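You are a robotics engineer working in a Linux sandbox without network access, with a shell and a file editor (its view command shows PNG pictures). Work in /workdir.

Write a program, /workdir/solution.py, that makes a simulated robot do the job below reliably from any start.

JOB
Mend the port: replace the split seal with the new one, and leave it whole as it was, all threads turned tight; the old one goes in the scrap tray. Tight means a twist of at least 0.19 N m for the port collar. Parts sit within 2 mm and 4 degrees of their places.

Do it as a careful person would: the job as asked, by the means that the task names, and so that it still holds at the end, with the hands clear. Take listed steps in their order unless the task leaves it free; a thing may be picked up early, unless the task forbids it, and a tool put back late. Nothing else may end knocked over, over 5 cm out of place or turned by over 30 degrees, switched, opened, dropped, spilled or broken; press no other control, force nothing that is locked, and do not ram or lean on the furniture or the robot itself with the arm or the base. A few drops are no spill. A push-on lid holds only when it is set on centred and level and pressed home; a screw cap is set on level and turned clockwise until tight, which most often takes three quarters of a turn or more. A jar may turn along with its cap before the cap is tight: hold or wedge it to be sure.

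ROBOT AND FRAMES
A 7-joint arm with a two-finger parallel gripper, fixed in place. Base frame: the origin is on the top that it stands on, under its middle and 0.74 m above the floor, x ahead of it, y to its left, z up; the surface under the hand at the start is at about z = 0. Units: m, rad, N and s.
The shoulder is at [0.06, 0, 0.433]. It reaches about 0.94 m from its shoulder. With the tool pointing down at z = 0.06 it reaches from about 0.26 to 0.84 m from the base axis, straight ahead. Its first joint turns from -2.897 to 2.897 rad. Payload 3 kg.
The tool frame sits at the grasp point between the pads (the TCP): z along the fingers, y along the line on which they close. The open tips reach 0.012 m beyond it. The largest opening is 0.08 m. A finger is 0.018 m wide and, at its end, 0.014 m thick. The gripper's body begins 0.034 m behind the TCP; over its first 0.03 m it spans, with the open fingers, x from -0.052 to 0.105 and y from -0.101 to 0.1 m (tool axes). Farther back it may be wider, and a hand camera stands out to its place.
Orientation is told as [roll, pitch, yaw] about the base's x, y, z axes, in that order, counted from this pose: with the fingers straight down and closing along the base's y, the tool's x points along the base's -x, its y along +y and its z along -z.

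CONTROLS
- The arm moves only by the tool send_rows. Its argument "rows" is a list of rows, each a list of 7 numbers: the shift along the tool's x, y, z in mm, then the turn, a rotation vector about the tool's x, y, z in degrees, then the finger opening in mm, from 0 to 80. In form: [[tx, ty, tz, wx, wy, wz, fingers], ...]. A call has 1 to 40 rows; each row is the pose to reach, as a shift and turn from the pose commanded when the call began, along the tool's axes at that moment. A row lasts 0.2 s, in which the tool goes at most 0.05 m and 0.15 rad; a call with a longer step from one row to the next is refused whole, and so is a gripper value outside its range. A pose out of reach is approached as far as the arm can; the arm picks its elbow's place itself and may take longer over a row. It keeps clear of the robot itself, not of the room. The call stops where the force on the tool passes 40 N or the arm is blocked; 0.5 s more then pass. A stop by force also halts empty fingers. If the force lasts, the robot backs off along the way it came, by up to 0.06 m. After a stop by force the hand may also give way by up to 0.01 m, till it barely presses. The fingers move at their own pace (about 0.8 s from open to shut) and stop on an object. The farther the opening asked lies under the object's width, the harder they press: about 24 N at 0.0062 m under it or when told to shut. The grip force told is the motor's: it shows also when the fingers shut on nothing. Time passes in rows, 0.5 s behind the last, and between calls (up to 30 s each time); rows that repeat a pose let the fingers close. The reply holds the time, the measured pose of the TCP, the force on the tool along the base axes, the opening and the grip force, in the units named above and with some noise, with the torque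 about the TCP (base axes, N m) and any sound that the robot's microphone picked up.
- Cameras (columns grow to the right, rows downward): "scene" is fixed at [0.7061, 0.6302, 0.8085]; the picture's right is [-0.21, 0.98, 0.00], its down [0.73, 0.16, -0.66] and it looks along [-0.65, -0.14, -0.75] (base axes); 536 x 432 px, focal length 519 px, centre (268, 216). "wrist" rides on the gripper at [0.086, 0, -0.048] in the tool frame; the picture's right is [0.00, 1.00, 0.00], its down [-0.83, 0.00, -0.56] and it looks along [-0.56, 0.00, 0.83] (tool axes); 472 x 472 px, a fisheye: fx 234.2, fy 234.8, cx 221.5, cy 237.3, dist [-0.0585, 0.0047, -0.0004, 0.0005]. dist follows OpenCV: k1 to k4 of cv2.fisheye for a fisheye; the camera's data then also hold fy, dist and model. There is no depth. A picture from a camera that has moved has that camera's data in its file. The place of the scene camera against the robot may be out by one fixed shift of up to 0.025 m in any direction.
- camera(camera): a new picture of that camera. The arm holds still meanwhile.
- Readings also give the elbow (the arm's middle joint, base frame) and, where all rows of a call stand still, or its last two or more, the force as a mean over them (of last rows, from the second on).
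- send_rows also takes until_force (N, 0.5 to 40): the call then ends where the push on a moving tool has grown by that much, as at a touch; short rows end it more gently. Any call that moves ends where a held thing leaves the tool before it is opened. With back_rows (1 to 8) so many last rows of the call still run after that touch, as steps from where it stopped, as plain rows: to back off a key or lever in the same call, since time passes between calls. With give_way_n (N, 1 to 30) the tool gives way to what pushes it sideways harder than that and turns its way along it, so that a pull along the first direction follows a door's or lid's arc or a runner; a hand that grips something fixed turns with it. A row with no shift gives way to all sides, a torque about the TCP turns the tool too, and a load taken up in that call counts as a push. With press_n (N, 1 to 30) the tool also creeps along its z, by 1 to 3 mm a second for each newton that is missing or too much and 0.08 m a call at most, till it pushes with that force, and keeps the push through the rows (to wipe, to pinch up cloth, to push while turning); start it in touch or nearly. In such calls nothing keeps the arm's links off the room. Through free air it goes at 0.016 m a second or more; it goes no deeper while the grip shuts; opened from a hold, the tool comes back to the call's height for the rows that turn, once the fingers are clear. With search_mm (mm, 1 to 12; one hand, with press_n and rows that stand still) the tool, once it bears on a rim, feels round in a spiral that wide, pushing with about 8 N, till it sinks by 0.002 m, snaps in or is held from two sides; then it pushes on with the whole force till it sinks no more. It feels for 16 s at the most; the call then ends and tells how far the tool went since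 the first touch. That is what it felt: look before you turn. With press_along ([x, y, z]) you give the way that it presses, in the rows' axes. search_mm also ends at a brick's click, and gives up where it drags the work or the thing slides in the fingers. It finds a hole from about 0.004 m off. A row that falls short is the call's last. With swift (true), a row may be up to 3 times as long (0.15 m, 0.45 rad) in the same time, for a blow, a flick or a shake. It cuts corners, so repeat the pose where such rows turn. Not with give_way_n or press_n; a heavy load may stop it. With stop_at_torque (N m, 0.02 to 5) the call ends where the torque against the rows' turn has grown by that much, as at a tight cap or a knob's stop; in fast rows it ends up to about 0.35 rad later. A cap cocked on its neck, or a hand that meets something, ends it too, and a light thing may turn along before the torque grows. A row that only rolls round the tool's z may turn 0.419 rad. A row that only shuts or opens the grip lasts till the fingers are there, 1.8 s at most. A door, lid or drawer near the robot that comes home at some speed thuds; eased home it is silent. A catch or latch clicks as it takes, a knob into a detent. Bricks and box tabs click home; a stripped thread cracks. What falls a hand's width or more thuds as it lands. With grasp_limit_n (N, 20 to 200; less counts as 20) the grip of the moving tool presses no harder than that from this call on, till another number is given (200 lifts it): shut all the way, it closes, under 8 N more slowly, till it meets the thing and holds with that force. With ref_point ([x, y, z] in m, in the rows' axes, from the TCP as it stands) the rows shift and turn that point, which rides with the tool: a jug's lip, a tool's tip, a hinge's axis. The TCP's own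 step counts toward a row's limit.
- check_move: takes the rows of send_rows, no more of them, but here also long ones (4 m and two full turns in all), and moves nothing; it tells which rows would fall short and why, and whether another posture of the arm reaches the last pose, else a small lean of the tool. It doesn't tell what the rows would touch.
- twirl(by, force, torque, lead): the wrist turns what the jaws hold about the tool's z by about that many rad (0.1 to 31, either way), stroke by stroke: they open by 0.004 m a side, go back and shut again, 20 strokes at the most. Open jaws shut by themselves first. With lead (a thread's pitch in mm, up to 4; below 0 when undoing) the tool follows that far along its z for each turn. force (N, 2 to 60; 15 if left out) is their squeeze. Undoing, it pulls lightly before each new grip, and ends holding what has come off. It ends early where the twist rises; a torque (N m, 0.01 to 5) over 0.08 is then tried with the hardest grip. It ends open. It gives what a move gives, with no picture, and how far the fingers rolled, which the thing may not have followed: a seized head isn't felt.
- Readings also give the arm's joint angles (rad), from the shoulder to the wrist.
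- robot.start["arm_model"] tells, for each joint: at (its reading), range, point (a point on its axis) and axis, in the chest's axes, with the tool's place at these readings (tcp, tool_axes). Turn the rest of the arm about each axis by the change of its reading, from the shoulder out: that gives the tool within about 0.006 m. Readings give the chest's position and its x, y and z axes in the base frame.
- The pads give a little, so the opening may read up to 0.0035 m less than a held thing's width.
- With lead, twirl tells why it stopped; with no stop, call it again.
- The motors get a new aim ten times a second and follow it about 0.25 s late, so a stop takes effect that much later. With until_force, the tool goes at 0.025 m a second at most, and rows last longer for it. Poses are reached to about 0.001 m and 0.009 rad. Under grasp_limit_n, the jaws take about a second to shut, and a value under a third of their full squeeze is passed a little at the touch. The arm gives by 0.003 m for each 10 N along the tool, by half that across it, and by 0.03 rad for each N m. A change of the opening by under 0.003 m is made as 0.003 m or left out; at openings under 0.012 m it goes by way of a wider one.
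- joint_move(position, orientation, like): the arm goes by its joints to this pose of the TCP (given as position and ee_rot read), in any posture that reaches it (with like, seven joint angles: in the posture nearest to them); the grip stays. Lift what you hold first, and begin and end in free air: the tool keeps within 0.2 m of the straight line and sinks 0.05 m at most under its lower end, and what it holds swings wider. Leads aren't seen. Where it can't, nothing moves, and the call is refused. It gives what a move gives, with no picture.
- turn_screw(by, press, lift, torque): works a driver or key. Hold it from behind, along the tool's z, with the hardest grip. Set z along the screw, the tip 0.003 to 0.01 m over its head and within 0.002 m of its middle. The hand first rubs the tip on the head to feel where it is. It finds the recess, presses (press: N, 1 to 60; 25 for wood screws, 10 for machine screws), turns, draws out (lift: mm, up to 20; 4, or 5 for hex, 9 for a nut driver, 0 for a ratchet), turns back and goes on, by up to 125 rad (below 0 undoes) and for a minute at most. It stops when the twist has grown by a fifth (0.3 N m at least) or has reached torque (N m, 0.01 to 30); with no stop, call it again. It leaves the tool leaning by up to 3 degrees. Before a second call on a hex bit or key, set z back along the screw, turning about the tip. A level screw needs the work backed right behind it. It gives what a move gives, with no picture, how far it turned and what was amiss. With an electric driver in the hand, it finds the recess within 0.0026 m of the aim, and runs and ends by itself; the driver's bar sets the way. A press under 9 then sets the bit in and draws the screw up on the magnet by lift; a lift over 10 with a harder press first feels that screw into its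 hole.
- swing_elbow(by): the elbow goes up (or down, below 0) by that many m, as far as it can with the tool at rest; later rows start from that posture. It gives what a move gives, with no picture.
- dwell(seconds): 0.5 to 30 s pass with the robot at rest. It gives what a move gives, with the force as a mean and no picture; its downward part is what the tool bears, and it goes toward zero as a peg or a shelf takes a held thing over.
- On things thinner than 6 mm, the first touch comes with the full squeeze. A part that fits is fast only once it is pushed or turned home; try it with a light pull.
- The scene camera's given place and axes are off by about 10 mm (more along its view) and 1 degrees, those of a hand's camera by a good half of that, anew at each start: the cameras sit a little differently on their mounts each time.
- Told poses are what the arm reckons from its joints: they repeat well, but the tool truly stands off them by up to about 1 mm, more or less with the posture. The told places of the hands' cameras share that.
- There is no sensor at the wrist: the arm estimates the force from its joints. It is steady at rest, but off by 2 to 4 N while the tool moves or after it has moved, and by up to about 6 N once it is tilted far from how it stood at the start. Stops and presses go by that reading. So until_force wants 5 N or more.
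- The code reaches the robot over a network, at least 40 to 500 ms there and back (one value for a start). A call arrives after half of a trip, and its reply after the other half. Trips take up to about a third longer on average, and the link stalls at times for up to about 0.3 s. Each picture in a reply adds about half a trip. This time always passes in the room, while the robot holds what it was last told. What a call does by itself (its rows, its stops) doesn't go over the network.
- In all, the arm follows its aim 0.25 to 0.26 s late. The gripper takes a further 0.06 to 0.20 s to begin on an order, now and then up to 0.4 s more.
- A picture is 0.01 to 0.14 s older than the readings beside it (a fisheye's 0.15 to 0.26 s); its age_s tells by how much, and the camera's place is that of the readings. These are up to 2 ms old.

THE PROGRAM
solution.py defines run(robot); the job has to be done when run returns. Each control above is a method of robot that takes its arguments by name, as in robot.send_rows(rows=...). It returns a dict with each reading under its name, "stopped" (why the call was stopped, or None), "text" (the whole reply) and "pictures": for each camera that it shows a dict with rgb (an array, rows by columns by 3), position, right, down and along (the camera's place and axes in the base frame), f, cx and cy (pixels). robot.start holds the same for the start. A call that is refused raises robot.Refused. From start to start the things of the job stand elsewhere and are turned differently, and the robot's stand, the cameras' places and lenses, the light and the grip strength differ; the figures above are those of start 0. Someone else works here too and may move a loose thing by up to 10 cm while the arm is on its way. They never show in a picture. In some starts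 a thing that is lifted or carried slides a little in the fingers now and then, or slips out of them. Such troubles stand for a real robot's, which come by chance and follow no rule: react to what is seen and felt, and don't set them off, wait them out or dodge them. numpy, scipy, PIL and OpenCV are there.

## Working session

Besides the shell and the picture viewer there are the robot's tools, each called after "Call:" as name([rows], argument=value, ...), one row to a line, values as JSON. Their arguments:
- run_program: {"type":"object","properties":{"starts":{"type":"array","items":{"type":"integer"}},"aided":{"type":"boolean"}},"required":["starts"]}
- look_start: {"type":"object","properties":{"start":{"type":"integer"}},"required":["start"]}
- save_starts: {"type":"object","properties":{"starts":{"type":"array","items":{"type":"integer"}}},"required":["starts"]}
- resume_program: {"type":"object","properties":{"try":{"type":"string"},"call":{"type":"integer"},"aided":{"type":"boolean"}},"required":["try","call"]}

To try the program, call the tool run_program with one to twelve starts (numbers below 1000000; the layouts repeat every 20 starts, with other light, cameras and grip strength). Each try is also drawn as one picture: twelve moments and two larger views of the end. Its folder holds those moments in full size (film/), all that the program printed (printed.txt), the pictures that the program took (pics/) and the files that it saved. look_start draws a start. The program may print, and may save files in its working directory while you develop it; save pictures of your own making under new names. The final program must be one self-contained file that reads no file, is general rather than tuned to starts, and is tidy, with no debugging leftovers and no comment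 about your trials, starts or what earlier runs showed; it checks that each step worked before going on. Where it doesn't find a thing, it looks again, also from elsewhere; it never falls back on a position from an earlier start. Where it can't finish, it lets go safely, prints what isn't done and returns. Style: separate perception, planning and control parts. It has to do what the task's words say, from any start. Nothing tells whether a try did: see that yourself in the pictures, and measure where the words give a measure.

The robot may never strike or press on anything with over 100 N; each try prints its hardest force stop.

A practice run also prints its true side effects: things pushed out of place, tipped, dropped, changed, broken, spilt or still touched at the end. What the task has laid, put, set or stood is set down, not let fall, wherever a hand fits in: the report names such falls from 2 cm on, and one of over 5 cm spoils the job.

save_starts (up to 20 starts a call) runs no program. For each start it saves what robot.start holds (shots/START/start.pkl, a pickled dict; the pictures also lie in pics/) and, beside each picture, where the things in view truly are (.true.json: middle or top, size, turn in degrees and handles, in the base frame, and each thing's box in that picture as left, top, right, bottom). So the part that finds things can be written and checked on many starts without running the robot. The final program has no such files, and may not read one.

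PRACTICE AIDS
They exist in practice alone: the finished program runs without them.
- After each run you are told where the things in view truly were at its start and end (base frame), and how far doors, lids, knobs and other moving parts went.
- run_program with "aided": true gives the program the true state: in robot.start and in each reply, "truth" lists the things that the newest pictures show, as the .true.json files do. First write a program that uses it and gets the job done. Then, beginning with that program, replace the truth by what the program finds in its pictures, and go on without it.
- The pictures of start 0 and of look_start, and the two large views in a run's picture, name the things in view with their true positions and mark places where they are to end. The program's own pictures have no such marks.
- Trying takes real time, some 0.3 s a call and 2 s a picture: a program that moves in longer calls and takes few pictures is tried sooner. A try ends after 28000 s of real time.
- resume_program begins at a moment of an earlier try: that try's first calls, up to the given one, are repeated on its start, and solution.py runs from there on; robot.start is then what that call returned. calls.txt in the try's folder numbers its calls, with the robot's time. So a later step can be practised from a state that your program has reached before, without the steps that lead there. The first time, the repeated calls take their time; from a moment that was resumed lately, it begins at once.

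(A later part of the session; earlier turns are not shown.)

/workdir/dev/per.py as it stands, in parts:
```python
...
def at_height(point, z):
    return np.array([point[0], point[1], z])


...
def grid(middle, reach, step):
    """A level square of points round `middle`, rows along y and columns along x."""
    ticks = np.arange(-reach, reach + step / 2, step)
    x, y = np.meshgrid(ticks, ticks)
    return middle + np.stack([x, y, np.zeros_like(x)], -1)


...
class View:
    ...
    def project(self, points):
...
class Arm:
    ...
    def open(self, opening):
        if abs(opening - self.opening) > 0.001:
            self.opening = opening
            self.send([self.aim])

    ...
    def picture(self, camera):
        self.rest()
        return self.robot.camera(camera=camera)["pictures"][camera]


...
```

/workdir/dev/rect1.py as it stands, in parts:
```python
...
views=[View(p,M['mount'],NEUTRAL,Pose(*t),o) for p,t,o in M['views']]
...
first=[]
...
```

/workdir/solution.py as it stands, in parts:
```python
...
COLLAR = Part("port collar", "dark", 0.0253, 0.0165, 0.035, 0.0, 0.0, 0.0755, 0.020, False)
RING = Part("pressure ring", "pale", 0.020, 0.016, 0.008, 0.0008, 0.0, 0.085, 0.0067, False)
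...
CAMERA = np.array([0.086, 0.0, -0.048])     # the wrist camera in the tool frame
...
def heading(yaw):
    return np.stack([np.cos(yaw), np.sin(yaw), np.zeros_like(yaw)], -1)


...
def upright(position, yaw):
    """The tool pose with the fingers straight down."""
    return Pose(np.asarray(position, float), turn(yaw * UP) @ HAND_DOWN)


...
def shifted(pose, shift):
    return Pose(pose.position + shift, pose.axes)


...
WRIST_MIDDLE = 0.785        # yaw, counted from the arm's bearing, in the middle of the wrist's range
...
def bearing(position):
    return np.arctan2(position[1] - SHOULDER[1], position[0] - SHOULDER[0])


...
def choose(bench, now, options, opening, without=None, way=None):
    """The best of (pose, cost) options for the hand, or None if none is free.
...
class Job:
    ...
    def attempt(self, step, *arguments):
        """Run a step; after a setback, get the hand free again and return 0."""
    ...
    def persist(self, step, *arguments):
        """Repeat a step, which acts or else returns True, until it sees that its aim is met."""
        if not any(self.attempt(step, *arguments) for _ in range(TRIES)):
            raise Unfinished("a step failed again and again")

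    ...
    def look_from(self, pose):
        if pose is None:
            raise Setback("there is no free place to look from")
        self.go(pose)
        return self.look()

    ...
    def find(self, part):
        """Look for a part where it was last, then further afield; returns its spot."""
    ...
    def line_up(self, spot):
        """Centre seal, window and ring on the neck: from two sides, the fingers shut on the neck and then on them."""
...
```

```bash
cd /workdir && cat dev/stage.py dev/dbg.py dev/mk.sh; ls runs | tail -30; cat dev/rect1.py
```

```text
# stage.py GLOB : rounded offsets (outward, sideways) of ring and window from the housing at stages of the rebuild
import sys,glob,pickle,numpy as np
np.set_printoptions(precision=2,suppress=True,linewidth=200,sign=' ',floatmode='fixed')
S={}; drift=[]
for d in sorted(glob.glob('runs/'+sys.argv[1])):
    try: L=pickle.load(open(d+'/log.pkl','rb'))
    except Exception: continue
    st={}; T={}
    for i,(tag,r) in enumerate(L):
        T={t['name']:np.array(t['centre'])*1e3 for t in r.get('truth',[]) if 'centre' in t}
        if not all(n in T for n in('teal dive housing','silver pressure ring','port window')): continue
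        h=T['teal dive housing']; o=(h[:2]-(60,0))/np.linalg.norm(h[:2]-(60,0)); A=np.array([o,(-o[1],o[0])])
        v=np.r_[A@(T['silver pressure ring']-h)[:2],A@(T['port window']-h)[:2]]
        if abs(v).max()>5: continue
        if 'fit:pressure ring/find' in tag: st['1 placed']=v
        if 'line_up' in tag: st['2 lined up']=v
        if tag.endswith('feel_top:pressure ring/feel'): st['3 touched']=v
        if tag.endswith('feel_top:pressure ring'):
            st['4 pressed']=v
            if r['args'].get('until_force')==8: drift.append(A@(np.array(r['position'])-L[i-1][1]['position'])[:2]*1e3)
        if 'fit:port collar/find' in tag: st['5 collar on']=v
        if 'make_fast:port collar' in tag: st['6 tight']=v
    for k,v in st.items(): S.setdefault(k,[]).append(v)
for k in sorted(S):
    a=np.array(S[k]); print(k.ljust(12),len(a),'ring mean',a.mean(0)[:2],'rms %.2f'%np.sqrt((a[:,:2]**2).sum(1).mean()),' window mean',a.mean(0)[2:],'rms %.2f'%np.sqrt((a[:,2:]**2).sum(1).mean()))
if drift: print('press drift',np.mean(drift,0),np.std(drift,0))


# ---------------- development harness (not part of the final program) ----------------
import pickle as _pk, functools as _ft, traceback as _tb
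np.set_printoptions(precision=1,suppress=True,linewidth=200)
import builtins as _bi
_TF=open('trace.txt','w')
def print(*a):
    _bi.print(*a,file=_TF); _TF.flush()
    if not str(a[0]).startswith((' ','[')): _bi.print(*a)
_LOG=[]; _T={}; _CTX=[]; _N=[0,0]; _LAST=[None]
_NAMES={'pressure ring':'silver pressure ring'}
class _Rob:
    def __init__(s,r): s._r=r; s.start=r.start; s.Refused=r.Refused; s._note('start',{},r.start)
    def _note(s,n,k,r):
        for t in r.get('truth',[]):
            if 'centre' in t: _T[t['name']]=t
        if 'position' in r: _LAST[0]=r
        if r.get('pictures'): _N[1]+=1
        _LOG.append(('/'.join(_CTX),dict(r,call=n,args=k)))
        if r.get('stopped') and 'changed by' not in r['stopped'] or 'heard' in r.get('text',''):
            print('      !',_N[0],r.get('stopped'),[l for l in r['text'].split('\n') if 'heard' in l],np.array(r.get('position',[0]))*1e3)
    def __getattr__(s,n):
        def f(**k):
            r=getattr(s._r,n)(**k); _N[0]+=1; s._note(n,k,r); return r
        return f
def _fmt(x):
    if isinstance(x,Part): return x.name
    if isinstance(x,Spot): return '%s t%.1f'%(x.centre*1e3,np.degrees(tilt(x.axis)))
    if isinstance(x,Fit): return '%s e%.2f c%.2f'%(_fmt(x.spot),x.edge,x.colour)
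    if isinstance(x,Pose): return '%s y%.2f l%.0f'%(x.position*1e3,yaw_and_lean(x)[0],np.degrees(norm(yaw_and_lean(x)[1])))
    if isinstance(x,Grasp): return _fmt(x.pose)+' o%.0f'%(x.grip.opening*1e3)
    if isinstance(x,(float,np.floating)): return '%.4f'%x
    if isinstance(x,(bool,np.bool_,int,type(None))): return str(x)
    if type(x) is tuple: return ' '.join(_fmt(v) for v in x)
    if isinstance(x,np.ndarray): return str(x*1e3)
    return ''
def _trace(owner,name):
    f=getattr(owner,name) if isinstance(owner,type) else owner[name]
    @_ft.wraps(f)
    def g(*a,**k):
        part=next((x for x in a if isinstance(x,Part)),None); _CTX.append(name+(':'+part.name if part else ''))
        try: r=f(*a,**k); o=_fmt(r); return r
        except BaseException as e: o='EXC %r'%e; raise
        finally:
            _CTX.pop(); t=_T.get(_NAMES.get(part.name,part.name)) if part else None
            print('%s[c%d p%d] %s %s -> %s %s'%('  '*len(_CTX),_N[0],_N[1]-1,name,part.name if part else '',o,'| T %s t%s'%(np.array(t['centre'])*1e3,t.get('tilt')) if t else ''))
    setattr(owner,name,g) if isinstance(owner,type) else owner.__setitem__(name,g)
for _n in 'get_bearings check_housing line_up lay_aside scrap fit find search inspect find_tray tops_the_port feel_top take lifts_off lay put_on_port make_fast try_twist get_free make_room'.split():
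    if hasattr(Job,_n): _trace(Job,_n)
for _n in 'came_along plan_scrap calibrate fit_loose fit_level plan_grasp plan_nudge plan_set_aside'.split(): _trace(globals(),_n)
_trace(Arm,'feel')
_gf=Job.get_free; _SB=[0]; _CAP=[12]
def _capped(self):
    _SB[0]+=1
    if _SB[0]==_CAP[0]: raise RuntimeError('too many setbacks')
    return _gf(self)
Job.get_free=_capped
_run=run
def run(robot):
    try: _run(_Rob(robot))
    except RuntimeError as e: print(str(e))
    except Exception: print(_tb.format_exc()[-900:])
    finally: _pk.dump(_LOG,open('log.pkl','wb')); print('setbacks',_SB[0]-1)
_fh=Job.find_housing
def _fh2(self,pl):
    r=_fh(self,pl); print('   housing',r[1].centre*1e3,'%.0fx%.0f'%(r[1].length*1e3,r[1].width*1e3),'port',None if self.bench.port is None else self.bench.port*1e3); return r
Job.find_housing=_fh2
#!/bin/bash
# mk.sh [extra dev files...] : no arguments = the clean program
cd /workdir; cat src/a_head.py src/b_perception.py src/c_planning.py src/d_control.py src/e_job.py > dev/per.py
cat dev/per.py "$@" > solution.py; python3 -m pyflakes dev/per.py 2>/dev/null; python3 -c "import ast;ast.parse(open('solution.py').read())"
067_start2311
067_start2378
067_start70
068_start2311
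068_start70
069_start2020
069_start2158
069_start217
069_start2198
069_start2237
069_start2297
069_start2311
069_start2318
069_start2378
069_start2400
069_start2460
069_start2478
070_start224
070_start225
070_start226
070_start227
070_start228
070_start229
070_start230
070_start231
070_start232
070_start233
070_start234
070_start235
071_start233
import pickle,glob,numpy as np,cv2,sys,json
sys.path.insert(0,'dev'); import per; from per import *
np.set_printoptions(precision=2,suppress=True,linewidth=200)
M=pickle.load(open('runs/071_start233/meas.pkl','rb'))
views=[View(p,M['mount'],NEUTRAL,Pose(*t),o) for p,t,o in M['views']]
mount,c,miss=calibrate(views,at_height(M['port'],COLLAR.seat)); print(len(views),c*1e3,miss)
first=[]
for f in sorted(glob.glob('runs/070_start233/pics/*_wrist.png'),key=lambda f:int(f.split('/')[-1].split('_')[0])):
    j=json.load(open(f[:-4]+'.json')); p={k:(np.array(v) if isinstance(v,list) else v) for k,v in j.items()}; p['rgb']=cv2.imread(f)[:,:,::-1]
    if apart(p['position'],c)<0.01 and p['position'][2]<0.21: first.append(View(p,mount)); print(f[-14:],(p['position']*1e3).round(),end='; ')
def top(v,part=COLLAR):
    c1=refine([v],part,Spot(at_height(c,part.seat),UP),0.0).spot.centre
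    z=v.project(grid(at_height(c1,0.089),0.03,0.0002))[::-1]
    im=cv2.remap(v.picture['rgb'][:,:,::-1].copy(),z.real.astype(np.float32),z.imag.astype(np.float32),cv2.INTER_CUBIC)
    return (255*(im/255)**0.6).astype(np.uint8)
cv2.imwrite('dev/v.png',np.vstack([np.hstack([top(first[0]),top(first[-3],RING),top(first[-2],RING),top(first[-1])]),np.hstack([top(v) for v in (views*2)[:4]])]))
print()
def polar(v):
    c1=refine([v],COLLAR,Spot(c,UP),0.0).spot.centre
    a=np.linspace(0,2*np.pi,300); r=np.arange(0.010,0.019,0.00005)
    z=v.project(at_height(c,0.089)+r[:,None,None]*heading(a)[None])
    im=cv2.remap(v.picture['rgb'][:,:,::-1].copy(),z.real.astype(np.float32),z.imag.astype(np.float32),cv2.INTER_CUBIC)
    g=im.astype(float).mean(2); s=cv2.GaussianBlur(g,(0,0),2); d=np.diff(s,axis=0)
    k=slice(60,135); e=r[k][d[k].argmax(0)]; w=d[k].max(0); good=(w>0.5*w.max())&(abs(a-4.9)<1.1)
    A=np.c_[np.cos(a),np.sin(a)][good]; x=np.linalg.lstsq(A,e[good]-0.016,rcond=None)[0]
    print('least inner radius %.2f'%(1e3*np.percentile(e[good],10)),'offset',x*1e3,'|%.2f|'%(1e3*norm(x)),good.sum())
    im=(255*(im/255)**0.6).astype(np.uint8)
    for k in range(1,9): im[k*20,::10]=(0,0,255) if k!=6 else (0,255,255); im[k*20,1::10]=im[k*20,0]
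    return im
cv2.imwrite("dev/v.png",np.hstack([polar(v) for v in views]))
for v,part in zip(first,[COLLAR]*4+[RING,WINDOW,SPLIT_SEAL,NECK,NEW_SEAL,NEW_SEAL,WINDOW,WINDOW,RING,RING,COLLAR]):
    f=fit_level(v,part,at_height(c,part.seat+(0.004 if v is first[-1] else 0)),(0.009,0.009,0.002)); print(part.name,(f.spot.centre-c)[:2]*1e3,'z %.1f e%.2f'%(f.spot.centre[2]*1e3,f.edge),'yaw',np.round(np.arctan2(*v.picture['right'][1::-1]),1))
```

```bash
cd /workdir && cat dev/resume.py dev/meas.py dev/meas_run.py; wc -l runs/070_start233/calls.txt; head -3 runs/070_start233/calls.txt | cut -c1-300; ls runs/070_start233 | head; grep -n "" runs/070_start233/calls.txt | sed -n '440,500p' | cut -c1-170
```

```text
# resume.py RUN:call:step[:PART] ... > dev/res_h.py : harness that restores the job's knowledge at those moments
import sys; sys.path.insert(0,'dev')
import numpy as np, pickle, glob, per as S, held
ST=[]
for a in sys.argv[1:]:
    run,call,step,*part=a.split(':'); call=int(call)
    P,m,grey,port=held.setup(run); L=pickle.load(open(glob.glob('runs/'+run+'*')[0]+'/log.pkl','rb')); T={}
    for tag,r in L[:call+1]:
        for t in r.get('truth',[]):
            if 'centre' in t: T[t['name']]=t
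    v=[p for p in P if p['tag']=='get_bearings' and p['pic']['position'][2]>.3][-1]
    yaw=np.radians(T['teal dive housing']['yaw']); port[2]=0
    leaf=S.heading(yaw+np.pi/2)*{9:.153,16:.186,19:.171,0:.186}.get(int(run.split('start')[1])%20,.16); tr=T['scrap tray']
    pos=next(r['position'] for t,r in L[call::-1] if 'position' in r)
    ST.append(dict(pos=list(pos),mount=m.tolist(),grey=grey.tolist(),port=port.tolist(),yaw=float(yaw),leaf=leaf.tolist(),tray=(list(tr['centre'][:2])+[.03],float(np.radians(tr['yaw']))),
      spots={held.PARTS[n].name:list(t['centre']) for n,t in T.items() if n in held.PARTS},step=step,part=part))
print('_ST=',ST)
print('''
bare_board=lambda v,pl,r: np.ones(len(pl),bool)
def _resumed(self):
    s=min(_ST,key=lambda s:norm(np.array(s['pos'])-self.arm.pose.position)); b=self.bench; A=np.array
    self.mount,self.grey,b.port,b.yaw,b.leaflet=A(s['mount']),A(s['grey']),A(s['port']),s['yaw'],A(s['leaf'])
    b.tray=Patch(A(s['tray'][0]),s['tray'][1],.09,.09)
    b.spots={p:Spot(A(s['spots'][p.name]),UP) for p in (COLLAR,RING,WINDOW,SPLIT_SEAL,NEW_SEAL) if p.name in s['spots']}
    if s['step']=='build': self.build()
    else: self.persist(getattr(self,s['step']),*[globals()[p] for p in s['part']])
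    self.to_do=[]
Job.run=_resumed
''')


# ---- dev: overhead pictures of the finished port ----
def _measure(job):
    b=job.bench; views=[]
    job.arm.travel(at_level(job.arm.aim,max(job.arm.aim.position[2],0.2)),0.03)
    for yaw in bearing(b.port)+WRIST_MIDDLE+np.array([-0.75,-0.25,0.25,0.75])*np.pi:
        pose=upright(at_height(b.port,0.125)+CAMERA[0]*heading(yaw),yaw)
        if choose(b,pose,[(pose,0.0)],job.arm.opening) is not None:
            v=job.look_from(pose); views.append((v.picture,v.tool,v.opening))
    import pickle; pickle.dump(dict(port=b.port,mount=job.mount,views=[(p,tuple(t),o) for p,t,o in views]),open('meas.pkl','wb'))


def run(robot):
    job=Job(robot); b=job.bench
    b.port=np.array([0.42,0.24,0.0]); b.yaw=0.0; b.spots={COLLAR:b.seat(COLLAR)}; b.leaflet=np.array([0,0.15,0.0])
    job.arm.open(0.06)
    job.calibrate_on_collar(); print(job.mount,b.port)
    _measure(job)
667 runs/070_start233/calls.txt
1 0.8 s send_rows
2 2.0 s dwell
3 2.2 s camera
calls.txt
film
film.png
pics
printed.txt
solution.py
440:440 614.3 s dwell
441:441 614.5 s camera
442:442 616.0 s send_rows
443:443 617.1 s send_rows
444:444 620.8 s send_rows
445:445 622.3 s send_rows
446:446 623.5 s send_rows
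447:447 624.8 s send_rows
448:448 629.5 s send_rows
449:449 630.8 s swing_elbow
450:450 631.6 s send_rows
451:451 632.8 s dwell
452:452 633.0 s camera
453:453 635.4 s send_rows
454:454 636.3 s swing_elbow
455:455 637.3 s swing_elbow
456:456 638.1 s send_rows
457:457 639.3 s dwell
458:458 639.5 s camera
459:459 646.3 s send_rows
460:460 647.4 s send_rows
461:461 649.7 s send_rows
462:462 650.7 s send_rows
463:463 651.7 s swing_elbow
464:464 652.9 s swing_elbow
465:465 653.7 s send_rows
466:466 655.2 s send_rows
467:467 656.4 s dwell
468:468 656.5 s camera
469:469 658.3 s send_rows
470:470 659.3 s swing_elbow
471:471 660.2 s swing_elbow
472:472 661.1 s send_rows
473:473 662.1 s swing_elbow
474:474 663.1 s swing_elbow
475:475 664.2 s dwell
476:476 664.4 s camera
477:477 665.7 s swing_elbow
478:478 666.7 s swing_elbow
479:479 667.7 s swing_elbow
480:480 668.6 s swing_elbow
481:481 669.7 s send_rows
482:482 670.7 s swing_elbow
483:483 671.7 s swing_elbow
484:484 672.5 s send_rows
485:485 673.5 s swing_elbow
486:486 674.5 s swing_elbow
487:487 678.6 s send_rows
488:488 680.5 s send_rows
489:489 686.1 s send_rows
490:490 687.2 s send_rows
491:491 689.4 s send_rows
492:492 691.2 s send_rows
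493:493 692.1 s send_rows
494:494 693.0 s send_rows
495:495 693.8 s send_rows
496:496 694.7 s send_rows
497:497 695.5 s send_rows
498:498 696.4 s send_rows
499:499 697.3 s send_rows
500:500 698.2 s send_rows
```

```bash
cd /workdir && python3 dev/stage.py '05[01]_*'; grep -n "def laying_poses" -A22 src/c_planning.py; grep -n "def hold_of" -A22 src/c_planning.py; grep -n "def grips" -A18 src/c_planning.py; grep -n "def plan_grasp" -A45 src/c_planning.py
```

```text
1 placed     24 ring mean [ 0.63  0.11] rms 1.29  window mean [ 0.48  0.05] rms 1.00
2 lined up   24 ring mean [ 0.19 -0.11] rms 0.68  window mean [ 0.21  0.00] rms 0.68
3 touched    24 ring mean [ 0.46 -0.04] rms 0.82  window mean [ 0.21  0.00] rms 0.68
4 pressed    24 ring mean [ 0.78  0.06] rms 1.06  window mean [ 0.25 -0.00] rms 0.71
5 collar on  24 ring mean [ 0.31  0.06] rms 0.89  window mean [ 0.27 -0.05] rms 0.79
6 tight      24 ring mean [ 0.47 -0.12] rms 1.21  window mean [ 0.34 -0.02] rms 0.96
press drift [ 0.02 -0.06] [ 0.34  0.23]
412:def laying_poses(hold, point, cost=0.0):
413-    """(pose, cost) options that bring the held part down on a point of a floor, as upright as can be."""
414-    righting = swing(HAND_DOWN @ hold.spot.axis, UP)
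415-    options = []
416-    for lean in {norm(righting)} if norm(righting) < LEVEL else set(np.minimum(LEANS, norm(righting))):
417-        axes = turn(lean * unit(righting)) @ HAND_DOWN
418-        spot = carried(Pose(np.zeros(3), axes), hold.spot)
419-        bottom = at_height(spot.centre, part_points(hold.part, spot)[:, 2].min())
420-        options += [(Pose(point - spin @ bottom, spin @ axes), cost + 4 * tilt(spot.axis))
421-                    for spin in turn(np.outer(YAWS, UP))]
422-    return options
423-
424-
425-def plan_set_aside(bench, now, hold, view, shun=None):
426-    """A pose that sets the held part on bare board.
427-
428-    The place is near the port, clear of all else, and away from the leaflet and the point to `shun`.
429-    """
430-    part = hold.part
431-    places = grid(at_height(bench.port, BOARD_TOP), 0.25, 0.0125).reshape(-1, 3)
432-    inside = np.array(BOARD_HALF) - part.radius - abs((places - bench.port) @ turn(bench.yaw * UP))[:, :2]
433-    room = clearance(bench.obstacles(), places + 0.005 * UP) - part.radius
434-    cost = (apart(places, bench.port) + 2 * np.maximum(0.04 - room, 0)
401:def hold_of(part, spot, pose, grip):
402-    """Where a part comes to lie in the hand when the fingers shut on it."""
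403-    centre, axis = (spot.centre - pose.position) @ pose.axes, spot.axis @ pose.axes
404-    return Hold(part, Spot(centre * (1, 0, 1) - (0, grip.offset, 0), unit(axis * (1, 0, 1))), grip.opening)
405-
406-
407-def is_square(hold):
408-    """Whether a part is held straight and in the best way, as it has to be to go on the port."""
409-    return tilt(-hold.spot.axis) < LEVEL / 2 and hold.spot.centre[1] == -grips(hold.part)[0].offset
410-
411-
412-def laying_poses(hold, point, cost=0.0):
413-    """(pose, cost) options that bring the held part down on a point of a floor, as upright as can be."""
414-    righting = swing(HAND_DOWN @ hold.spot.axis, UP)
415-    options = []
416-    for lean in {norm(righting)} if norm(righting) < LEVEL else set(np.minimum(LEANS, norm(righting))):
417-        axes = turn(lean * unit(righting)) @ HAND_DOWN
418-        spot = carried(Pose(np.zeros(3), axes), hold.spot)
419-        bottom = at_height(spot.centre, part_points(hold.part, spot)[:, 2].min())
420-        options += [(Pose(point - spin @ bottom, spin @ axes), cost + 4 * tilt(spot.axis))
421-                    for spin in turn(np.outer(YAWS, UP))]
422-    return options
423-
329:def grips(part):
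330-    """The ways to hold a part, the best first: across a hard one, or by a thin wall."""
331-    across = [Grip(0.0, 2 * part.radius + room, 2 * part.radius) for room in (0.015, 0.007)]
332-    by_wall = [Grip(part.radius - 0.0033, opening, 0.004) for opening in (0.016, 0.013)]
333-    return by_wall if part.soft else across + by_wall if part == RING else across
334-
335-
336-def approaches(axis, closing):
337-    """Directions for fingers that close along a line: down the part's axis, or leaning about that line."""
338-    steepest = unit(-UP + closing * closing[2])
339-    return [-axis] + list(turn(np.outer(np.r_[LEANS, -LEANS[1:]], closing)) @ steepest)
340-
341-
342-def plan_grasp(bench, now, part, spot):
343-    """A free grasp, as square to the part's top as can be."""
344-    floors = bench.floors()
345-    for grip in grips(part):
346-        tips = np.vstack(hand_pieces(grip.opening)[:4])
347-        options = []
342:def plan_grasp(bench, now, part, spot):
343-    """A free grasp, as square to the part's top as can be."""
344-    floors = bench.floors()
345-    for grip in grips(part):
346-        tips = np.vstack(hand_pieces(grip.opening)[:4])
347-        options = []
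348-        for closing in radials(spot.axis):
349-            for approach in approaches(spot.axis, closing):
350-                axes = np.column_stack([np.cross(closing, approach), closing, approach])
351-                camera_side, _, against = spot.axis @ axes
352-                skew = np.arccos(np.clip(-against, -1, 1))
353-                past_middle = (part.depth - part.height / 2) * abs(against) + 0.008 * np.sin(skew)
354-                pose = Pose(spot.centre + grip.offset * closing + (past_middle - TIP) * approach, axes)
355-                lack = 0.001 - clearance(floors, pose.position + tips @ axes.T).min()
356-                short = max(0.0, lack) / max(-approach[2], 0.1)
357-                # The hand can lean farther with its camera up, to set the part upright again.
358-                left_over = max(0.0, skew - LEANS[-2 if camera_side > 0 else 4])
359-                cost = 1.5 * skew + 2 * left_over + 100 * short + 3 * (tilt(spot.axis) < LEVEL / 2 < skew)
360-                if short < 0.003 + 0.005 * np.sin(skew):
361-                    options.append((backed(pose, short), cost))
362-        pose = choose(bench, now, options, grip.opening, part, way=0.03)
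363-        if pose is not None:
364-            return Grasp(pose, grip)
365-    return None
366-
367-
368-def blocking_neighbour(bench, now, part):
369-    """Another loose part that can be taken, and without which this one could be; or None."""
370-    for other, spot in bench.spots.items():
371-        if other != part and bench.lies_aside(other, spot) and apart(spot.centre, bench.spots[part].centre) < HAND_ROOM:
372-            cleared = copy(bench)
373-            cleared.spots = {each: place for each, place in bench.spots.items() if each != other}
374-            if plan_grasp(cleared, now, part, bench.spots[part]) and plan_grasp(bench, now, other, spot):
375-                return other
376-    return None
377-
378-
379-def plan_nudge(bench, now, part):
380-    """The first and last pose of a push with shut fingers that brings a part more into the open, or None."""
381-    spot, others = bench.spots[part], bench.obstacles(part)
382-    points = part_points(part, spot)
383-    leanings = [(spin @ turn((0.0, lean, 0.0)) @ HAND_DOWN, lean)
384-                for lean in LEANS[::2] for spin in turn(np.outer(YAWS, UP))]
385-
386-    def openness(way):
387-        track = spot.centre + np.outer((0.015, 0.03, 0.06), way)
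```

```bash
cd /workdir && cat src/b_perception.py
```

```text
# =============================================================================
# Perception
# =============================================================================

# Colour classes by log brightness, log red/green and log blue/green, each
# counted from the grey of the board.
COLOURS = {
    "teal": lambda light, red, blue: red < -0.75,
    "greenish": lambda light, red, blue: (red < -0.45) & (blue < 0.15),
    "red": lambda light, red, blue: (red > 0.5) & (blue > -0.3 * red),
    "orange": lambda light, red, blue: (red > 0.33) & (blue < -0.4 * red),
    "brown": lambda light, red, blue: (abs(red - 0.22) < 0.15) & (blue < -0.04) & (light < 0.0),
    "dark": lambda light, red, blue: (light < -0.55) & (abs(red + 0.06) < 0.15) & (blue > -0.06),
    "pale": lambda light, red, blue: (light > -0.55) & (abs(red + 0.03) < 0.1) & (abs(blue) < 0.07),
    "grey": lambda light, red, blue: (light > -1.0) & (abs(red + 0.03) < 0.1) & (abs(blue) < 0.08),
}
NEUTRAL = np.array([4.9, -0.03, 0.0])

Fit = namedtuple("Fit", "spot edge colour")     # with the shares of outline and colour that match
Marks = namedtuple("Marks", "points pixels normals")   # the normals' lengths are weights


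class View:
    """A picture and the means to look up points of the room in it.

    Pixels are complex numbers, column + 1j * row.  `mount` is the shift and
    the turn, in camera axes, from the camera's told place to its true one.
    """

    def __init__(self, picture, mount=np.zeros(6), grey=NEUTRAL, tool=None, opening=0.0):
        self.picture, self.mount, self.grey = picture, mount, grey
        self.tool, self.opening = tool, opening
        self.told_axes = np.array([picture["right"], picture["down"], picture["along"]]).T
        self.rgb = cv2.GaussianBlur(picture["rgb"].astype(np.float32), (0, 0), 0.7)

    @property
    def eye(self):
        return self.picture["position"] + self.told_axes @ self.mount[:3]

    def project(self, points):
        lens = self.picture
        seen = (points - self.eye) @ (self.told_axes @ turn(self.mount[3:]))
        side = np.hypot(seen[..., 0], seen[..., 1]) + 1e-12
        if "dist" in lens:
            angle = np.minimum(np.arctan2(side, seen[..., 2]), 1.8)
            scale = angle * np.polyval([*lens["dist"][::-1], 1.0], angle ** 2) / side
        else:
            scale = 1.0 / np.maximum(seen[..., 2], 1e-3)
        return (lens["cx"] + lens["f"] * scale * seen[..., 0]
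                + 1j * (lens["cy"] + lens.get("fy", lens["f"]) * scale * seen[..., 1]))

    @staticmethod
    def lookup(image, pixels):
        rows = np.clip(np.rint(pixels.imag), 0, image.shape[0] - 1).astype(int)
        columns = np.clip(np.rint(pixels.real), 0, image.shape[1] - 1).astype(int)
        return image[rows, columns]

    @cached_property
    def clear(self):
        """Where the picture shows the room, rather than its border or the hand."""
        mask = np.zeros(self.rgb.shape[:2], np.uint8)
        mask[2:-2, 2:-2] = 1
        if self.tool is not None:
            rows, columns = np.indices(mask.shape)
            mask[np.hypot(columns - self.picture["cx"], rows - self.picture["cy"]) > self.picture["f"]] = 0
            for points in hand_pieces(self.opening):
                pixels = self.project(self.tool.position + points @ self.tool.axes.T)
                corners = np.stack([pixels.real, pixels.imag], -1).astype(np.int32)
                cv2.fillConvexPoly(mask, cv2.convexHull(corners), 0)
        return mask > 0

    @cached_property
    def tones(self):
        red, green, blue = np.moveaxis(np.log(self.rgb + 8.0), -1, 0)
        return np.stack([(red + green + blue) / 3, red - green, blue - green], -1)

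    def shows(self, colour, points):
        """Whether the picture has this colour at each point."""
        pixels = self.project(points)
        tones = self.lookup(self.tones, pixels) - self.grey
        return COLOURS[colour](*np.moveaxis(tones, -1, 0)) & self.lookup(self.clear, pixels)

    @cached_property
    def edges(self):
        """Edge maps from blurred to sharp: up to 1 long, at twice the gradient's angle."""
        level = np.sqrt(self.rgb + 8.0)
        gradient = cv2.Sobel(level, -1, 1, 0) + 1j * cv2.Sobel(level, -1, 0, 1)
        power = (abs(gradient) ** 2).sum(-1)
        floor = 5.0 * np.median(power[self.clear])
        field = (gradient ** 2).sum(-1) / (cv2.dilate(power, np.ones((3, 3))) + floor) * self.clear

        def blurred(sigma):
            return (cv2.GaussianBlur(field.real, (0, 0), sigma)
                    + 1j * cv2.GaussianBlur(field.imag, (0, 0), sigma)) * max(sigma, 1.0)
        return {"coarse": blurred(2.4), "medium": blurred(1.2), "fine": field}


def rim(part, centres, axes, eye, count):
    """Axes turned toward the eye, directions round the rim, and the eye's distance from the axis."""
    sight = eye - centres
    axes = axes * np.where(dot(sight, axes) < 0, -1.0, 1.0)[:, None]
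    across = unit(np.cross(axes, sight + 1e-7))
    toward = np.cross(across, axes)
    offset = dot(sight, toward)
    graze = np.arccos(part.radius / np.maximum(offset, part.radius))
    angles = np.tile((np.arange(count) + 0.5) * 2 * np.pi / count, (len(centres), 1))
    angles = np.column_stack([angles, graze, -graze])[..., None]
    return axes[:, None], np.cos(angles) * toward[:, None] + np.sin(angles) * across[:, None], offset


def outline(part, centres, axes, eye, count):
    """Points on the outline of a part in many spots, and the short step along it at each.

    The outline is the silhouette and, if an end is seen, the rim of the hole.
    """
    axes, radial, offset = rim(part, centres, axes, eye, count)
    radial, grazing = radial[:, :count], radial[:, count:]
    centres = centres[:, None]
    face = centres + axes * part.height / 2
    around = np.cross(axes, radial) * 2 * np.pi / count

    sight = eye - face - part.radius * radial
    over_face, over_wall = dot(sight, axes)[..., None], dot(sight, radial)[..., None]
    outward = unit(over_face * radial - over_wall * axes)
    end = np.sign(dot(outward, axes))[..., None] * axes
    outer = centres + end * part.height / 2 + part.radius * radial + part.fillet * (outward - radial - end)
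    outer_step = around * part.radius * ((over_face > 0) | (over_wall > 0))
    inner = face + np.where(over_face > 0, part.bore, part.radius) * radial
    inner_step = around * np.where(over_face > 0, 0.6 * part.bore, part.radius * (over_wall > 0))
    sides = [centres + part.radius * grazing + axes * part.height * share for share in (-0.33, 0.0, 0.33)]
    side_step = np.repeat(axes * part.height / 3 * (offset > 1.5 * part.radius)[:, None, None], 6, 1)
    return np.concatenate([outer, inner, *sides], 1), np.concatenate([outer_step, inner_step, side_step], 1)


def edge_match(view, part, centres, axes, sharpness, count=24):
    """For each spot, the share of the outline that lies on edges of the picture."""
    points, steps = outline(part, centres, axes, view.eye, count)
    pixels = view.project(points)
    along = view.project(points + 0.01 * steps) - pixels
    length = abs(along) + 1e-12
    agreement = -(view.lookup(view.edges[sharpness], pixels) * (along / length).conj() ** 2).real
    seen = (length * view.lookup(view.clear, pixels)).sum(1)
    return (length * agreement).sum(1) / np.maximum(seen, 0.6 * length.sum(1))


def colour_match(view, part, centres, axes, count=16):
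    """For each spot, the share of the part's near face that has its colour."""
    axes, radial, _ = rim(part, centres, axes, view.eye, count)
    points = centres[:, None] + axes * (part.height / 2 - 0.001) + radial[:, :count] * (part.radius - 0.002)
    seen = view.lookup(view.clear, view.project(points)).sum(1)
    return view.shows(part.colour, points).sum(1) / np.maximum(seen, 0.6 * count)


def merit(views, part, centres, axes, sharpness, count=24):
    edge = np.mean([edge_match(view, part, centres, axes, sharpness, count) for view in views], 0)
    colour = np.mean([colour_match(view, part, centres, axes) for view in views], 0)
    return edge * (0.3 + 0.7 * colour) + (0.0 if part.colour in ("pale", "grey") else 0.2) * colour


def mark_edges(view, part, spot, reach):
    """Pair points of the part's outline with the strongest edge within `reach` pixels of each."""
    points, steps = (array[0] for array in outline(part, spot.centre[None], spot.axis[None], view.eye, 72))
    pixels = view.project(points)
    along = view.project(points + 0.01 * steps) - pixels
    normals = 1j * along / (abs(along) + 1e-12)
    offsets = np.arange(-reach - 0.75, reach + 0.8, 0.25)
    probes = pixels[:, None] + offsets * normals[:, None]
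    profile = cv2.remap(view.rgb, probes.real.astype(np.float32), probes.imag.astype(np.float32), cv2.INTER_LINEAR)
    strength, offsets = norm(profile[:, 6:] - profile[:, :-6]), offsets[3:-3]
    best, peak = strength.argmax(1), strength.max(1)
    weight = np.maximum(strength - 0.8 * peak[:, None], 0) * (abs(offsets - offsets[best, None]) < 1.3) + 1e-9
    found = pixels + normals * dot(weight, offsets) / weight.sum(1)
    good = (peak > 4) & (best > 0) & (best < len(offsets) - 1) & (abs(along) > 0) & view.lookup(view.clear, found)
    trust = np.where(norm(np.cross(points - spot.centre, spot.axis)) > part.bore + 0.001, 1.0, 0.3)
    return Marks(points[good], found[good], (trust * normals)[good])


def misses(view, marks, points):
    return ((view.project(points) - marks.pixels) * marks.normals.conj()).real


def refine(views, part, spot, may_tilt=0.1):
    """Settle a part's spot on the edges that the views show."""
    for reach in (3.0, 2.0, 2.0):
        marks = [mark_edges(view, part, spot, reach) for view in views]

        def residuals(change):
            rotation = turn(change[3:] * may_tilt)
            return np.concatenate([change] + [
                misses(view, mark, spot.centre + 0.003 * change[:3] + (mark.points - spot.centre) @ rotation.T)
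                for view, mark in zip(views, marks)])
        change = least_squares(residuals, np.zeros(6), loss="cauchy", f_scale=0.6, max_nfev=25).x
        spot = Spot(spot.centre + 0.003 * change[:3], turn(change[3:] * may_tilt) @ spot.axis)
    return judge(views, part, spot)


def judge(views, part, spot):
    centres, axes = spot.centre[None], spot.axis[None]
    return Fit(spot, min(edge_match(view, part, centres, axes, "fine", 72)[0] for view in views),
               np.mean([colour_match(view, part, centres, axes, 48)[0] for view in views]))


def evolve(views, part, centres, axes, floor=None):
    """Breed the best of many candidate spots to fit the views ever more finely.

    Given the `floor` as a function of place, the part may tilt as long as it does not sink in.
    """
    random = np.random.default_rng(0)
    for sharpness, keep, shift in (("coarse", 60, 0.002), ("coarse", 40, 0.0015), ("medium", 25, 0.001),
                                   ("medium", 10, 0.0005), ("fine", 1, 0.0)):
        scores = merit(views, part, centres, axes, sharpness)
        if floor:
            scores -= centres[:, 2] < floor(centres) + part.height / 2 - 0.004
        parents = np.tile(np.argsort(-scores)[:keep], 900 // keep)
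        noise = shift * random.normal(size=(2, len(parents), 3)) * (np.arange(len(parents)) >= keep)[:, None]
        centres = centres[parents] + noise[0]
        axes = unit(axes[parents] + (50.0 if floor else 0.0) * noise[1])
    return refine(views, part, Spot(centres[0], axes[0]), 0.1 if floor else 0.0)


def fit_level(view, part, guess, spread):
    """The best fit of a level part within `spread` (per base axis) of a guessed centre."""
    centres = guess + np.random.default_rng(0).uniform(-1, 1, (1500, 3)) * spread
    return evolve([view], part, centres, np.tile(UP, (len(centres), 1)))


def fit_loose(views, part, guess, floor, spread=0.012, depth=0.0):
    """The best fit of a part that may lie any way near a guessed spot, or `depth` off it along the first sight."""
    random = np.random.default_rng(0)
    count = 6000
    centres = (guess.centre + random.uniform(-spread, spread, (count, 3))
               + random.uniform(-depth, depth, (count, 1)) * unit(guess.centre - views[0].eye))
    kinds = [UP, guess.axis, heading(random.uniform(0, np.pi, count)), unit(random.normal(size=(count, 3)))]
    axes = np.choose(random.integers(len(kinds), size=(count, 1)), kinds)
    return evolve(views, part, centres, unit(axes + 0.05 * random.normal(size=(count, 3))), floor)


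def top_axis(view, part, spot):
    """The part's axis, pointing to its top.  Only the collar's ends differ: a flat lip and a wide mouth."""
    if part != COLLAR:
        return spot.axis if spot.axis[2] > 0 else -spot.axis
    axes, radial, _ = rim(part, spot.centre[None], spot.axis[None], view.eye, 24)
    face = spot.centre + axes[0] * part.height / 2
    inner, outer = (view.lookup(view.tones, view.project(face + radius * radial[0]))[:, 0]
                    for radius in (part.bore + 0.0025, part.radius - 0.0018))
    return axes[0, 0] if np.median(abs(inner - outer)) < 0.25 else -axes[0, 0]


def likely_places(view, part, centres, count):
    """The few of many candidate places that look most like the part lying level, best first."""
    centres = centres[view.lookup(view.clear, view.project(centres))]
    scores = np.concatenate([np.zeros(0)] + [merit([view], part, chunk, np.tile(UP, (len(chunk), 1)), "coarse", 16)
                             for chunk in np.array_split(centres, len(centres) // 4000 + 1) if len(chunk)])
    places = []
    while len(places) < count and scores.max(initial=0.0) > 0.12:
        places.append(centres[scores.argmax()])
        scores[apart(centres, places[-1]) < 0.02] = 0.0
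    return places


def calibrate(views, guess):
    """Find the camera's true mount from views of the collar on the port.

    Returns the mount, the port's place and the median miss in pixels.
    """
    mount = np.zeros(6)
    spots = [fit_level(view, COLLAR, guess, 0.018).spot for view in views]
    for reach in (2.0, 3.0, 2.0, 2.0):
        marks = [mark_edges(view, COLLAR, spot, reach) for view, spot in zip(views, spots)]

        def residuals(unknown):
            centre = guess + 0.005 * at_height(unknown[6:], 0.0)
            for view in views:
                view.mount = unknown[:6] * np.repeat([0.005, 0.01], 3)
            return np.concatenate([0.5 * unknown[:6]] + [misses(view, mark, mark.points - spot.centre + centre)
                                                         for view, mark, spot in zip(views, marks, spots)])
        rough = least_squares(residuals, np.zeros(8), loss="soft_l1").x
        unknown = least_squares(residuals, rough, loss="cauchy", f_scale=0.6).x
        miss = np.median(abs(residuals(unknown)))
        mount, guess = views[0].mount, guess + 0.005 * at_height(unknown[6:], 0.0)
        spots = [Spot(guess, UP)] * len(views)
    return mount, guess, miss


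Patch = namedtuple("Patch", "centre yaw length width")


def colour_patches(view, colour, middle, reach, least_area):
    """Rectangles round the patches of a colour on the level plane through `middle`, with gaps bridged."""
    step = reach / 250
    points = grid(middle, reach, step)
    mask = cv2.medianBlur(view.shows(colour, points).astype(np.uint8), 3)
    mask = cv2.morphologyEx(mask, cv2.MORPH_CLOSE, np.ones((2 * int(0.018 / step) + 1,) * 2))
    patches = []
    for contour in cv2.findContours(mask, cv2.RETR_EXTERNAL, cv2.CHAIN_APPROX_SIMPLE)[0]:
        if cv2.contourArea(cv2.convexHull(contour)) * step ** 2 > least_area:
            centre, (a, b), angle = cv2.minAreaRect(contour)
            patches.append(Patch(points[0, 0] + step * at_height(centre, 0.0),
                                 np.radians(angle + 90 * (b > a)), step * max(a, b), step * min(a, b)))
    return patches


def housing_patches(view, middle, reach):
    """Teal patches of about the housing's size, those with most bare board round them first."""
    def board_round(patch):
        ring = at_height(patch.centre, BOARD_TOP) + 0.1 * heading(np.linspace(0, 2 * np.pi, 60))
        return view.shows("pale", ring).mean() + view.shows("teal", grid(patch.centre, 0.04, 0.004)).mean()
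    patches = colour_patches(view, "teal", at_height(middle, HOUSING_TOP), reach, 0.003)
    return sorted((patch for patch in patches if patch.length < 0.2), key=board_round, reverse=True)


def board_grey(view, port):
    ring = at_height(port, BOARD_TOP) + 0.1 * heading(np.linspace(0, 2 * np.pi, 200))
    return np.median(view.lookup(view.tones, view.project(ring)), 0)


def leaflet_prints(view, port, side):
    """How many points beyond the board on this side of the port show the leaflet's greenish prints."""
    points = grid(at_height(port, 0.06), 0.35, 0.005)
    return (view.shows("greenish", points) & ((points - port) @ side > 0.12)).sum()


def leaflet_foot(view, port, side):
    """The way from the port to the leaflet's lower edge, where the table's colour ends; None if it is not there."""
    if leaflet_prints(view, port, side) < 30:
        return None
    distances = np.arange(0.143, 0.2, 0.001)
    strip = port + distances[:, None, None] * side + np.linspace(-0.1, 0.1, 40)[:, None] * np.cross(UP, side)
    profile = np.median(view.lookup(view.tones, view.project(strip)), 1)[:, 1:]
    return (distances[np.argmax(norm(profile - profile[0]) > 0.15)] - 0.004) * side


def tray_patches(view, middle, reach):
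    """Red patches that may be the tray or a piece of it, the largest first."""
    patches = colour_patches(view, "red", at_height(middle, TRAY_RIM), reach, 0.001)
    return sorted((patch for patch in patches if patch.length < 0.15), key=lambda patch: -patch.width)


def bare_board(view, places, radius):
    """For each place, whether the view shows nothing but the board round it."""
    disc = grid(np.zeros(3), radius, 0.005).reshape(-1, 3)
    return view.shows("pale", places[:, None] + disc[norm(disc) <= radius]).mean(1) > 0.97


def came_along(before, after, colour, middle, reach):
    """Whether the coloured thing at `middle` moved with the hand between two views."""
    points = grid(middle, reach, reach / 60)
    was = before.shows(colour, points)
    moved = points + after.tool.position - before.tool.position
    both = before.lookup(before.clear, before.project(points)) & after.lookup(after.clear, after.project(points))
    return ((was ^ after.shows(colour, moved)) & both).sum() < ((was ^ after.shows(colour, points)) & both).sum()


def matches(fit):
    return fit.edge > 0.33 and fit.colour > 0.45
```

```bash
cd /workdir && python3 dev/rect1.py
```

```text
4 [420.54 240.36  75.5 ] 0.1902896449469328
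/022_wrist.png [414. 243. 198.]; /036_wrist.png [413. 243. 198.]; /053_wrist.png [413. 243. 198.]; /098_wrist.png [421. 241. 183.]; /183_wrist.png [421. 241. 192.]; /220_wrist.png [421. 241. 185.]; /253_wrist.png [421. 240. 176.]; /320_wrist.png [420. 241. 136.]; /345_wrist.png [421. 242. 179.]; /394_wrist.png [421. 242. 146.]; /407_wrist.png [420. 242. 185.]; /437_wrist.png [421. 241. 154.]; /450_wrist.png [421. 242. 192.]; /500_wrist.png [420. 243. 163.]; /517_wrist.png [420. 242. 188.]; 
least inner radius 14.07 offset [0.1  1.71] |1.71| 105
least inner radius 14.00 offset [-0.47  2.02] |2.08| 105
least inner radius 13.85 offset [-0.43  2.18] |2.22| 105
least inner radius 14.10 offset [-0.73  1.65] |1.81| 95
port collar [0.06 0.01] z 75.6 e0.75 yaw 1.4
port collar [ 0.07 -0.3 ] z 75.6 e0.74 yaw 3.0
port collar [0.5  0.09] z 75.8 e0.76 yaw -1.8
port collar [ 0.52 -0.13] z 75.6 e0.76 yaw -1.0
pressure ring [1.12 0.84] z 83.4 e0.88 yaw -1.8
port window [0.62 1.09] z 77.2 e0.80 yaw -1.6
split seal [-0.13  0.93] z 67.7 e0.85 yaw 1.6
bare neck [0.22 0.68] z 57.0 e0.72 yaw -1.3
new seal [0.31 1.21] z 71.5 e0.88 yaw -1.3
new seal [0.11 1.  ] z 68.4 e0.79 yaw 1.6
port window [-0.56  1.21] z 77.3 e0.76 yaw 1.6
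port window [0.01 1.28] z 77.0 e0.71 yaw 1.0
pressure ring [-1.    2.06] z 83.4 e0.87 yaw 1.0
pressure ring [-0.16  0.86] z 84.5 e0.83 yaw -1.8
port collar [-0.27  0.62] z 80.1 e0.70 yaw -1.8
```

```bash
cd /workdir && cat > dev/rect2.py <<'E'
exec(open('dev/rect1.py').read().split("cv2.imwrite('dev/v.png',np.vstack")[0])
def top2(v):
    z=v.project(grid(at_height(c,0.089),0.027,0.00012))[::-1]
    im=cv2.remap(v.picture['rgb'][:,:,::-1].copy(),z.real.astype(np.float32),z.imag.astype(np.float32),cv2.INTER_CUBIC)
    im=(255*(im/255)**0.6).astype(np.uint8); n=im.shape[0]//2
    for r in (16,20): cv2.circle(im,(n,n),int(r/0.12),(0,0,255),1)
    return im
cv2.imwrite('dev/v.png',np.vstack([np.hstack([top2(first[0]),top2(first[-2])]),np.hstack([top2(first[-1]),top2(views[0])])]))
E
python3 dev/rect2.py >/dev/null
```

```text
(no output)
```

View /workdir/dev/v.png

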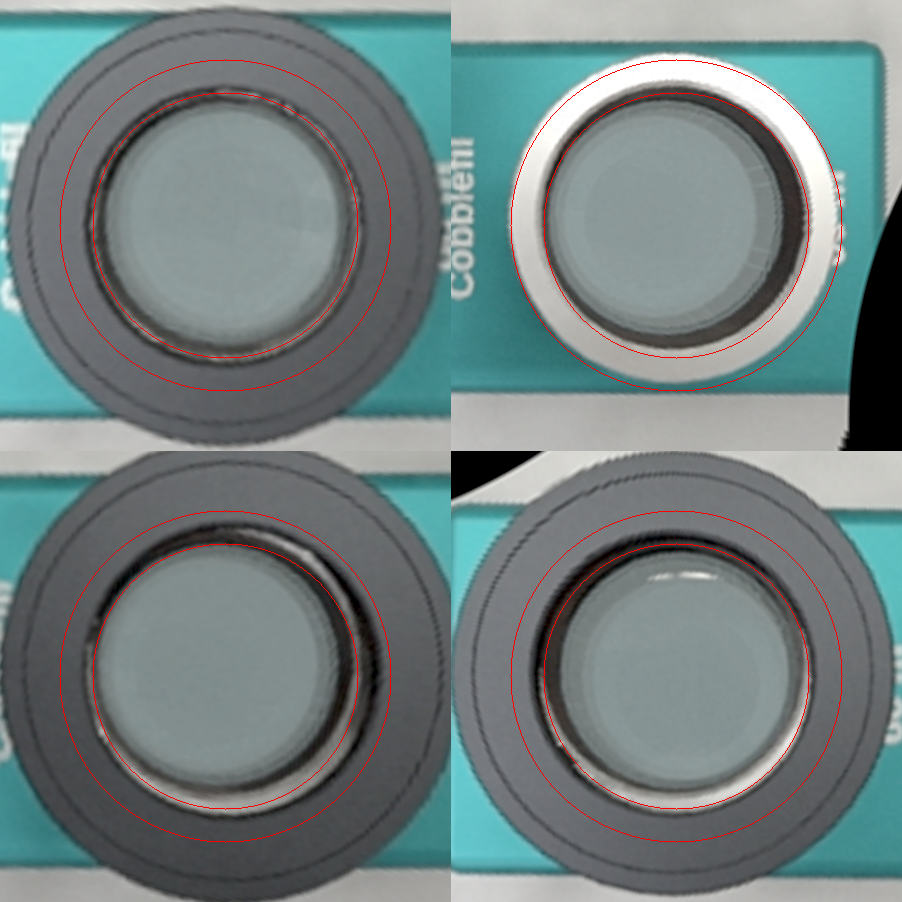

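```bash
cd /workdir && cat > dev/cyc.py <<'E'


# ---- dev: repeat the collar cycle with pictures from one fixed pose ----
_M=[]; _MP=[None]
def _meas(job,tag):
    b=job.bench; arm=job.arm
    if job.hold is not None: return
    if _MP[0] is None:
        for yaw in bearing(b.port)+WRIST_MIDDLE+np.array([0,0.3,-0.3,0.6,-0.6,1,-1]):
            pose=upright(at_height(b.port,0.118)+CAMERA[0]*heading(yaw),yaw)
            if choose(b,pose,[(pose,0.0)],0.065) is not None: break
        v=job.look_from(pose); _MP[0]=shifted(pose,at_height(b.port-v.eye,0.0))
    v=job.look_from(_MP[0]); _M.append(dict(tag=tag,call=_N[0],pic=v.picture,tool=tuple(v.tool),gap=v.opening,port=b.port.copy(),mount=job.mount,grey=job.grey,truth=dict(_T)))
    _pk.dump(_M,open('meas.pkl','wb'))
def _after(name,tag,cond=lambda s,a:True):
    f=getattr(Job,name)
    def g(s,*a):
        c=cond(s,a); r=f(s,*a)
        if c: _meas(s,tag)
        return r
    setattr(Job,name,g)
_after('get_bearings','orig'); _after('line_up','lined'); _after('screw','tight')
_after('put_on_port','set',lambda s,a:s.hold.part==COLLAR)
_jr=Job.run
def _cycles(self):
    _jr(self)
    for k in range(3):
        self.persist(self.lay_aside,COLLAR); _meas(self,'off')
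        self.line_up(self.find(RING))
        for _ in range(6):
            if self.attempt(self.fit,COLLAR,RING): break
Job.run=_cycles
_CAP[0]=20
E
dev/mk.sh dev/dbg.py dev/cyc.py
```

```text
(no output)
```

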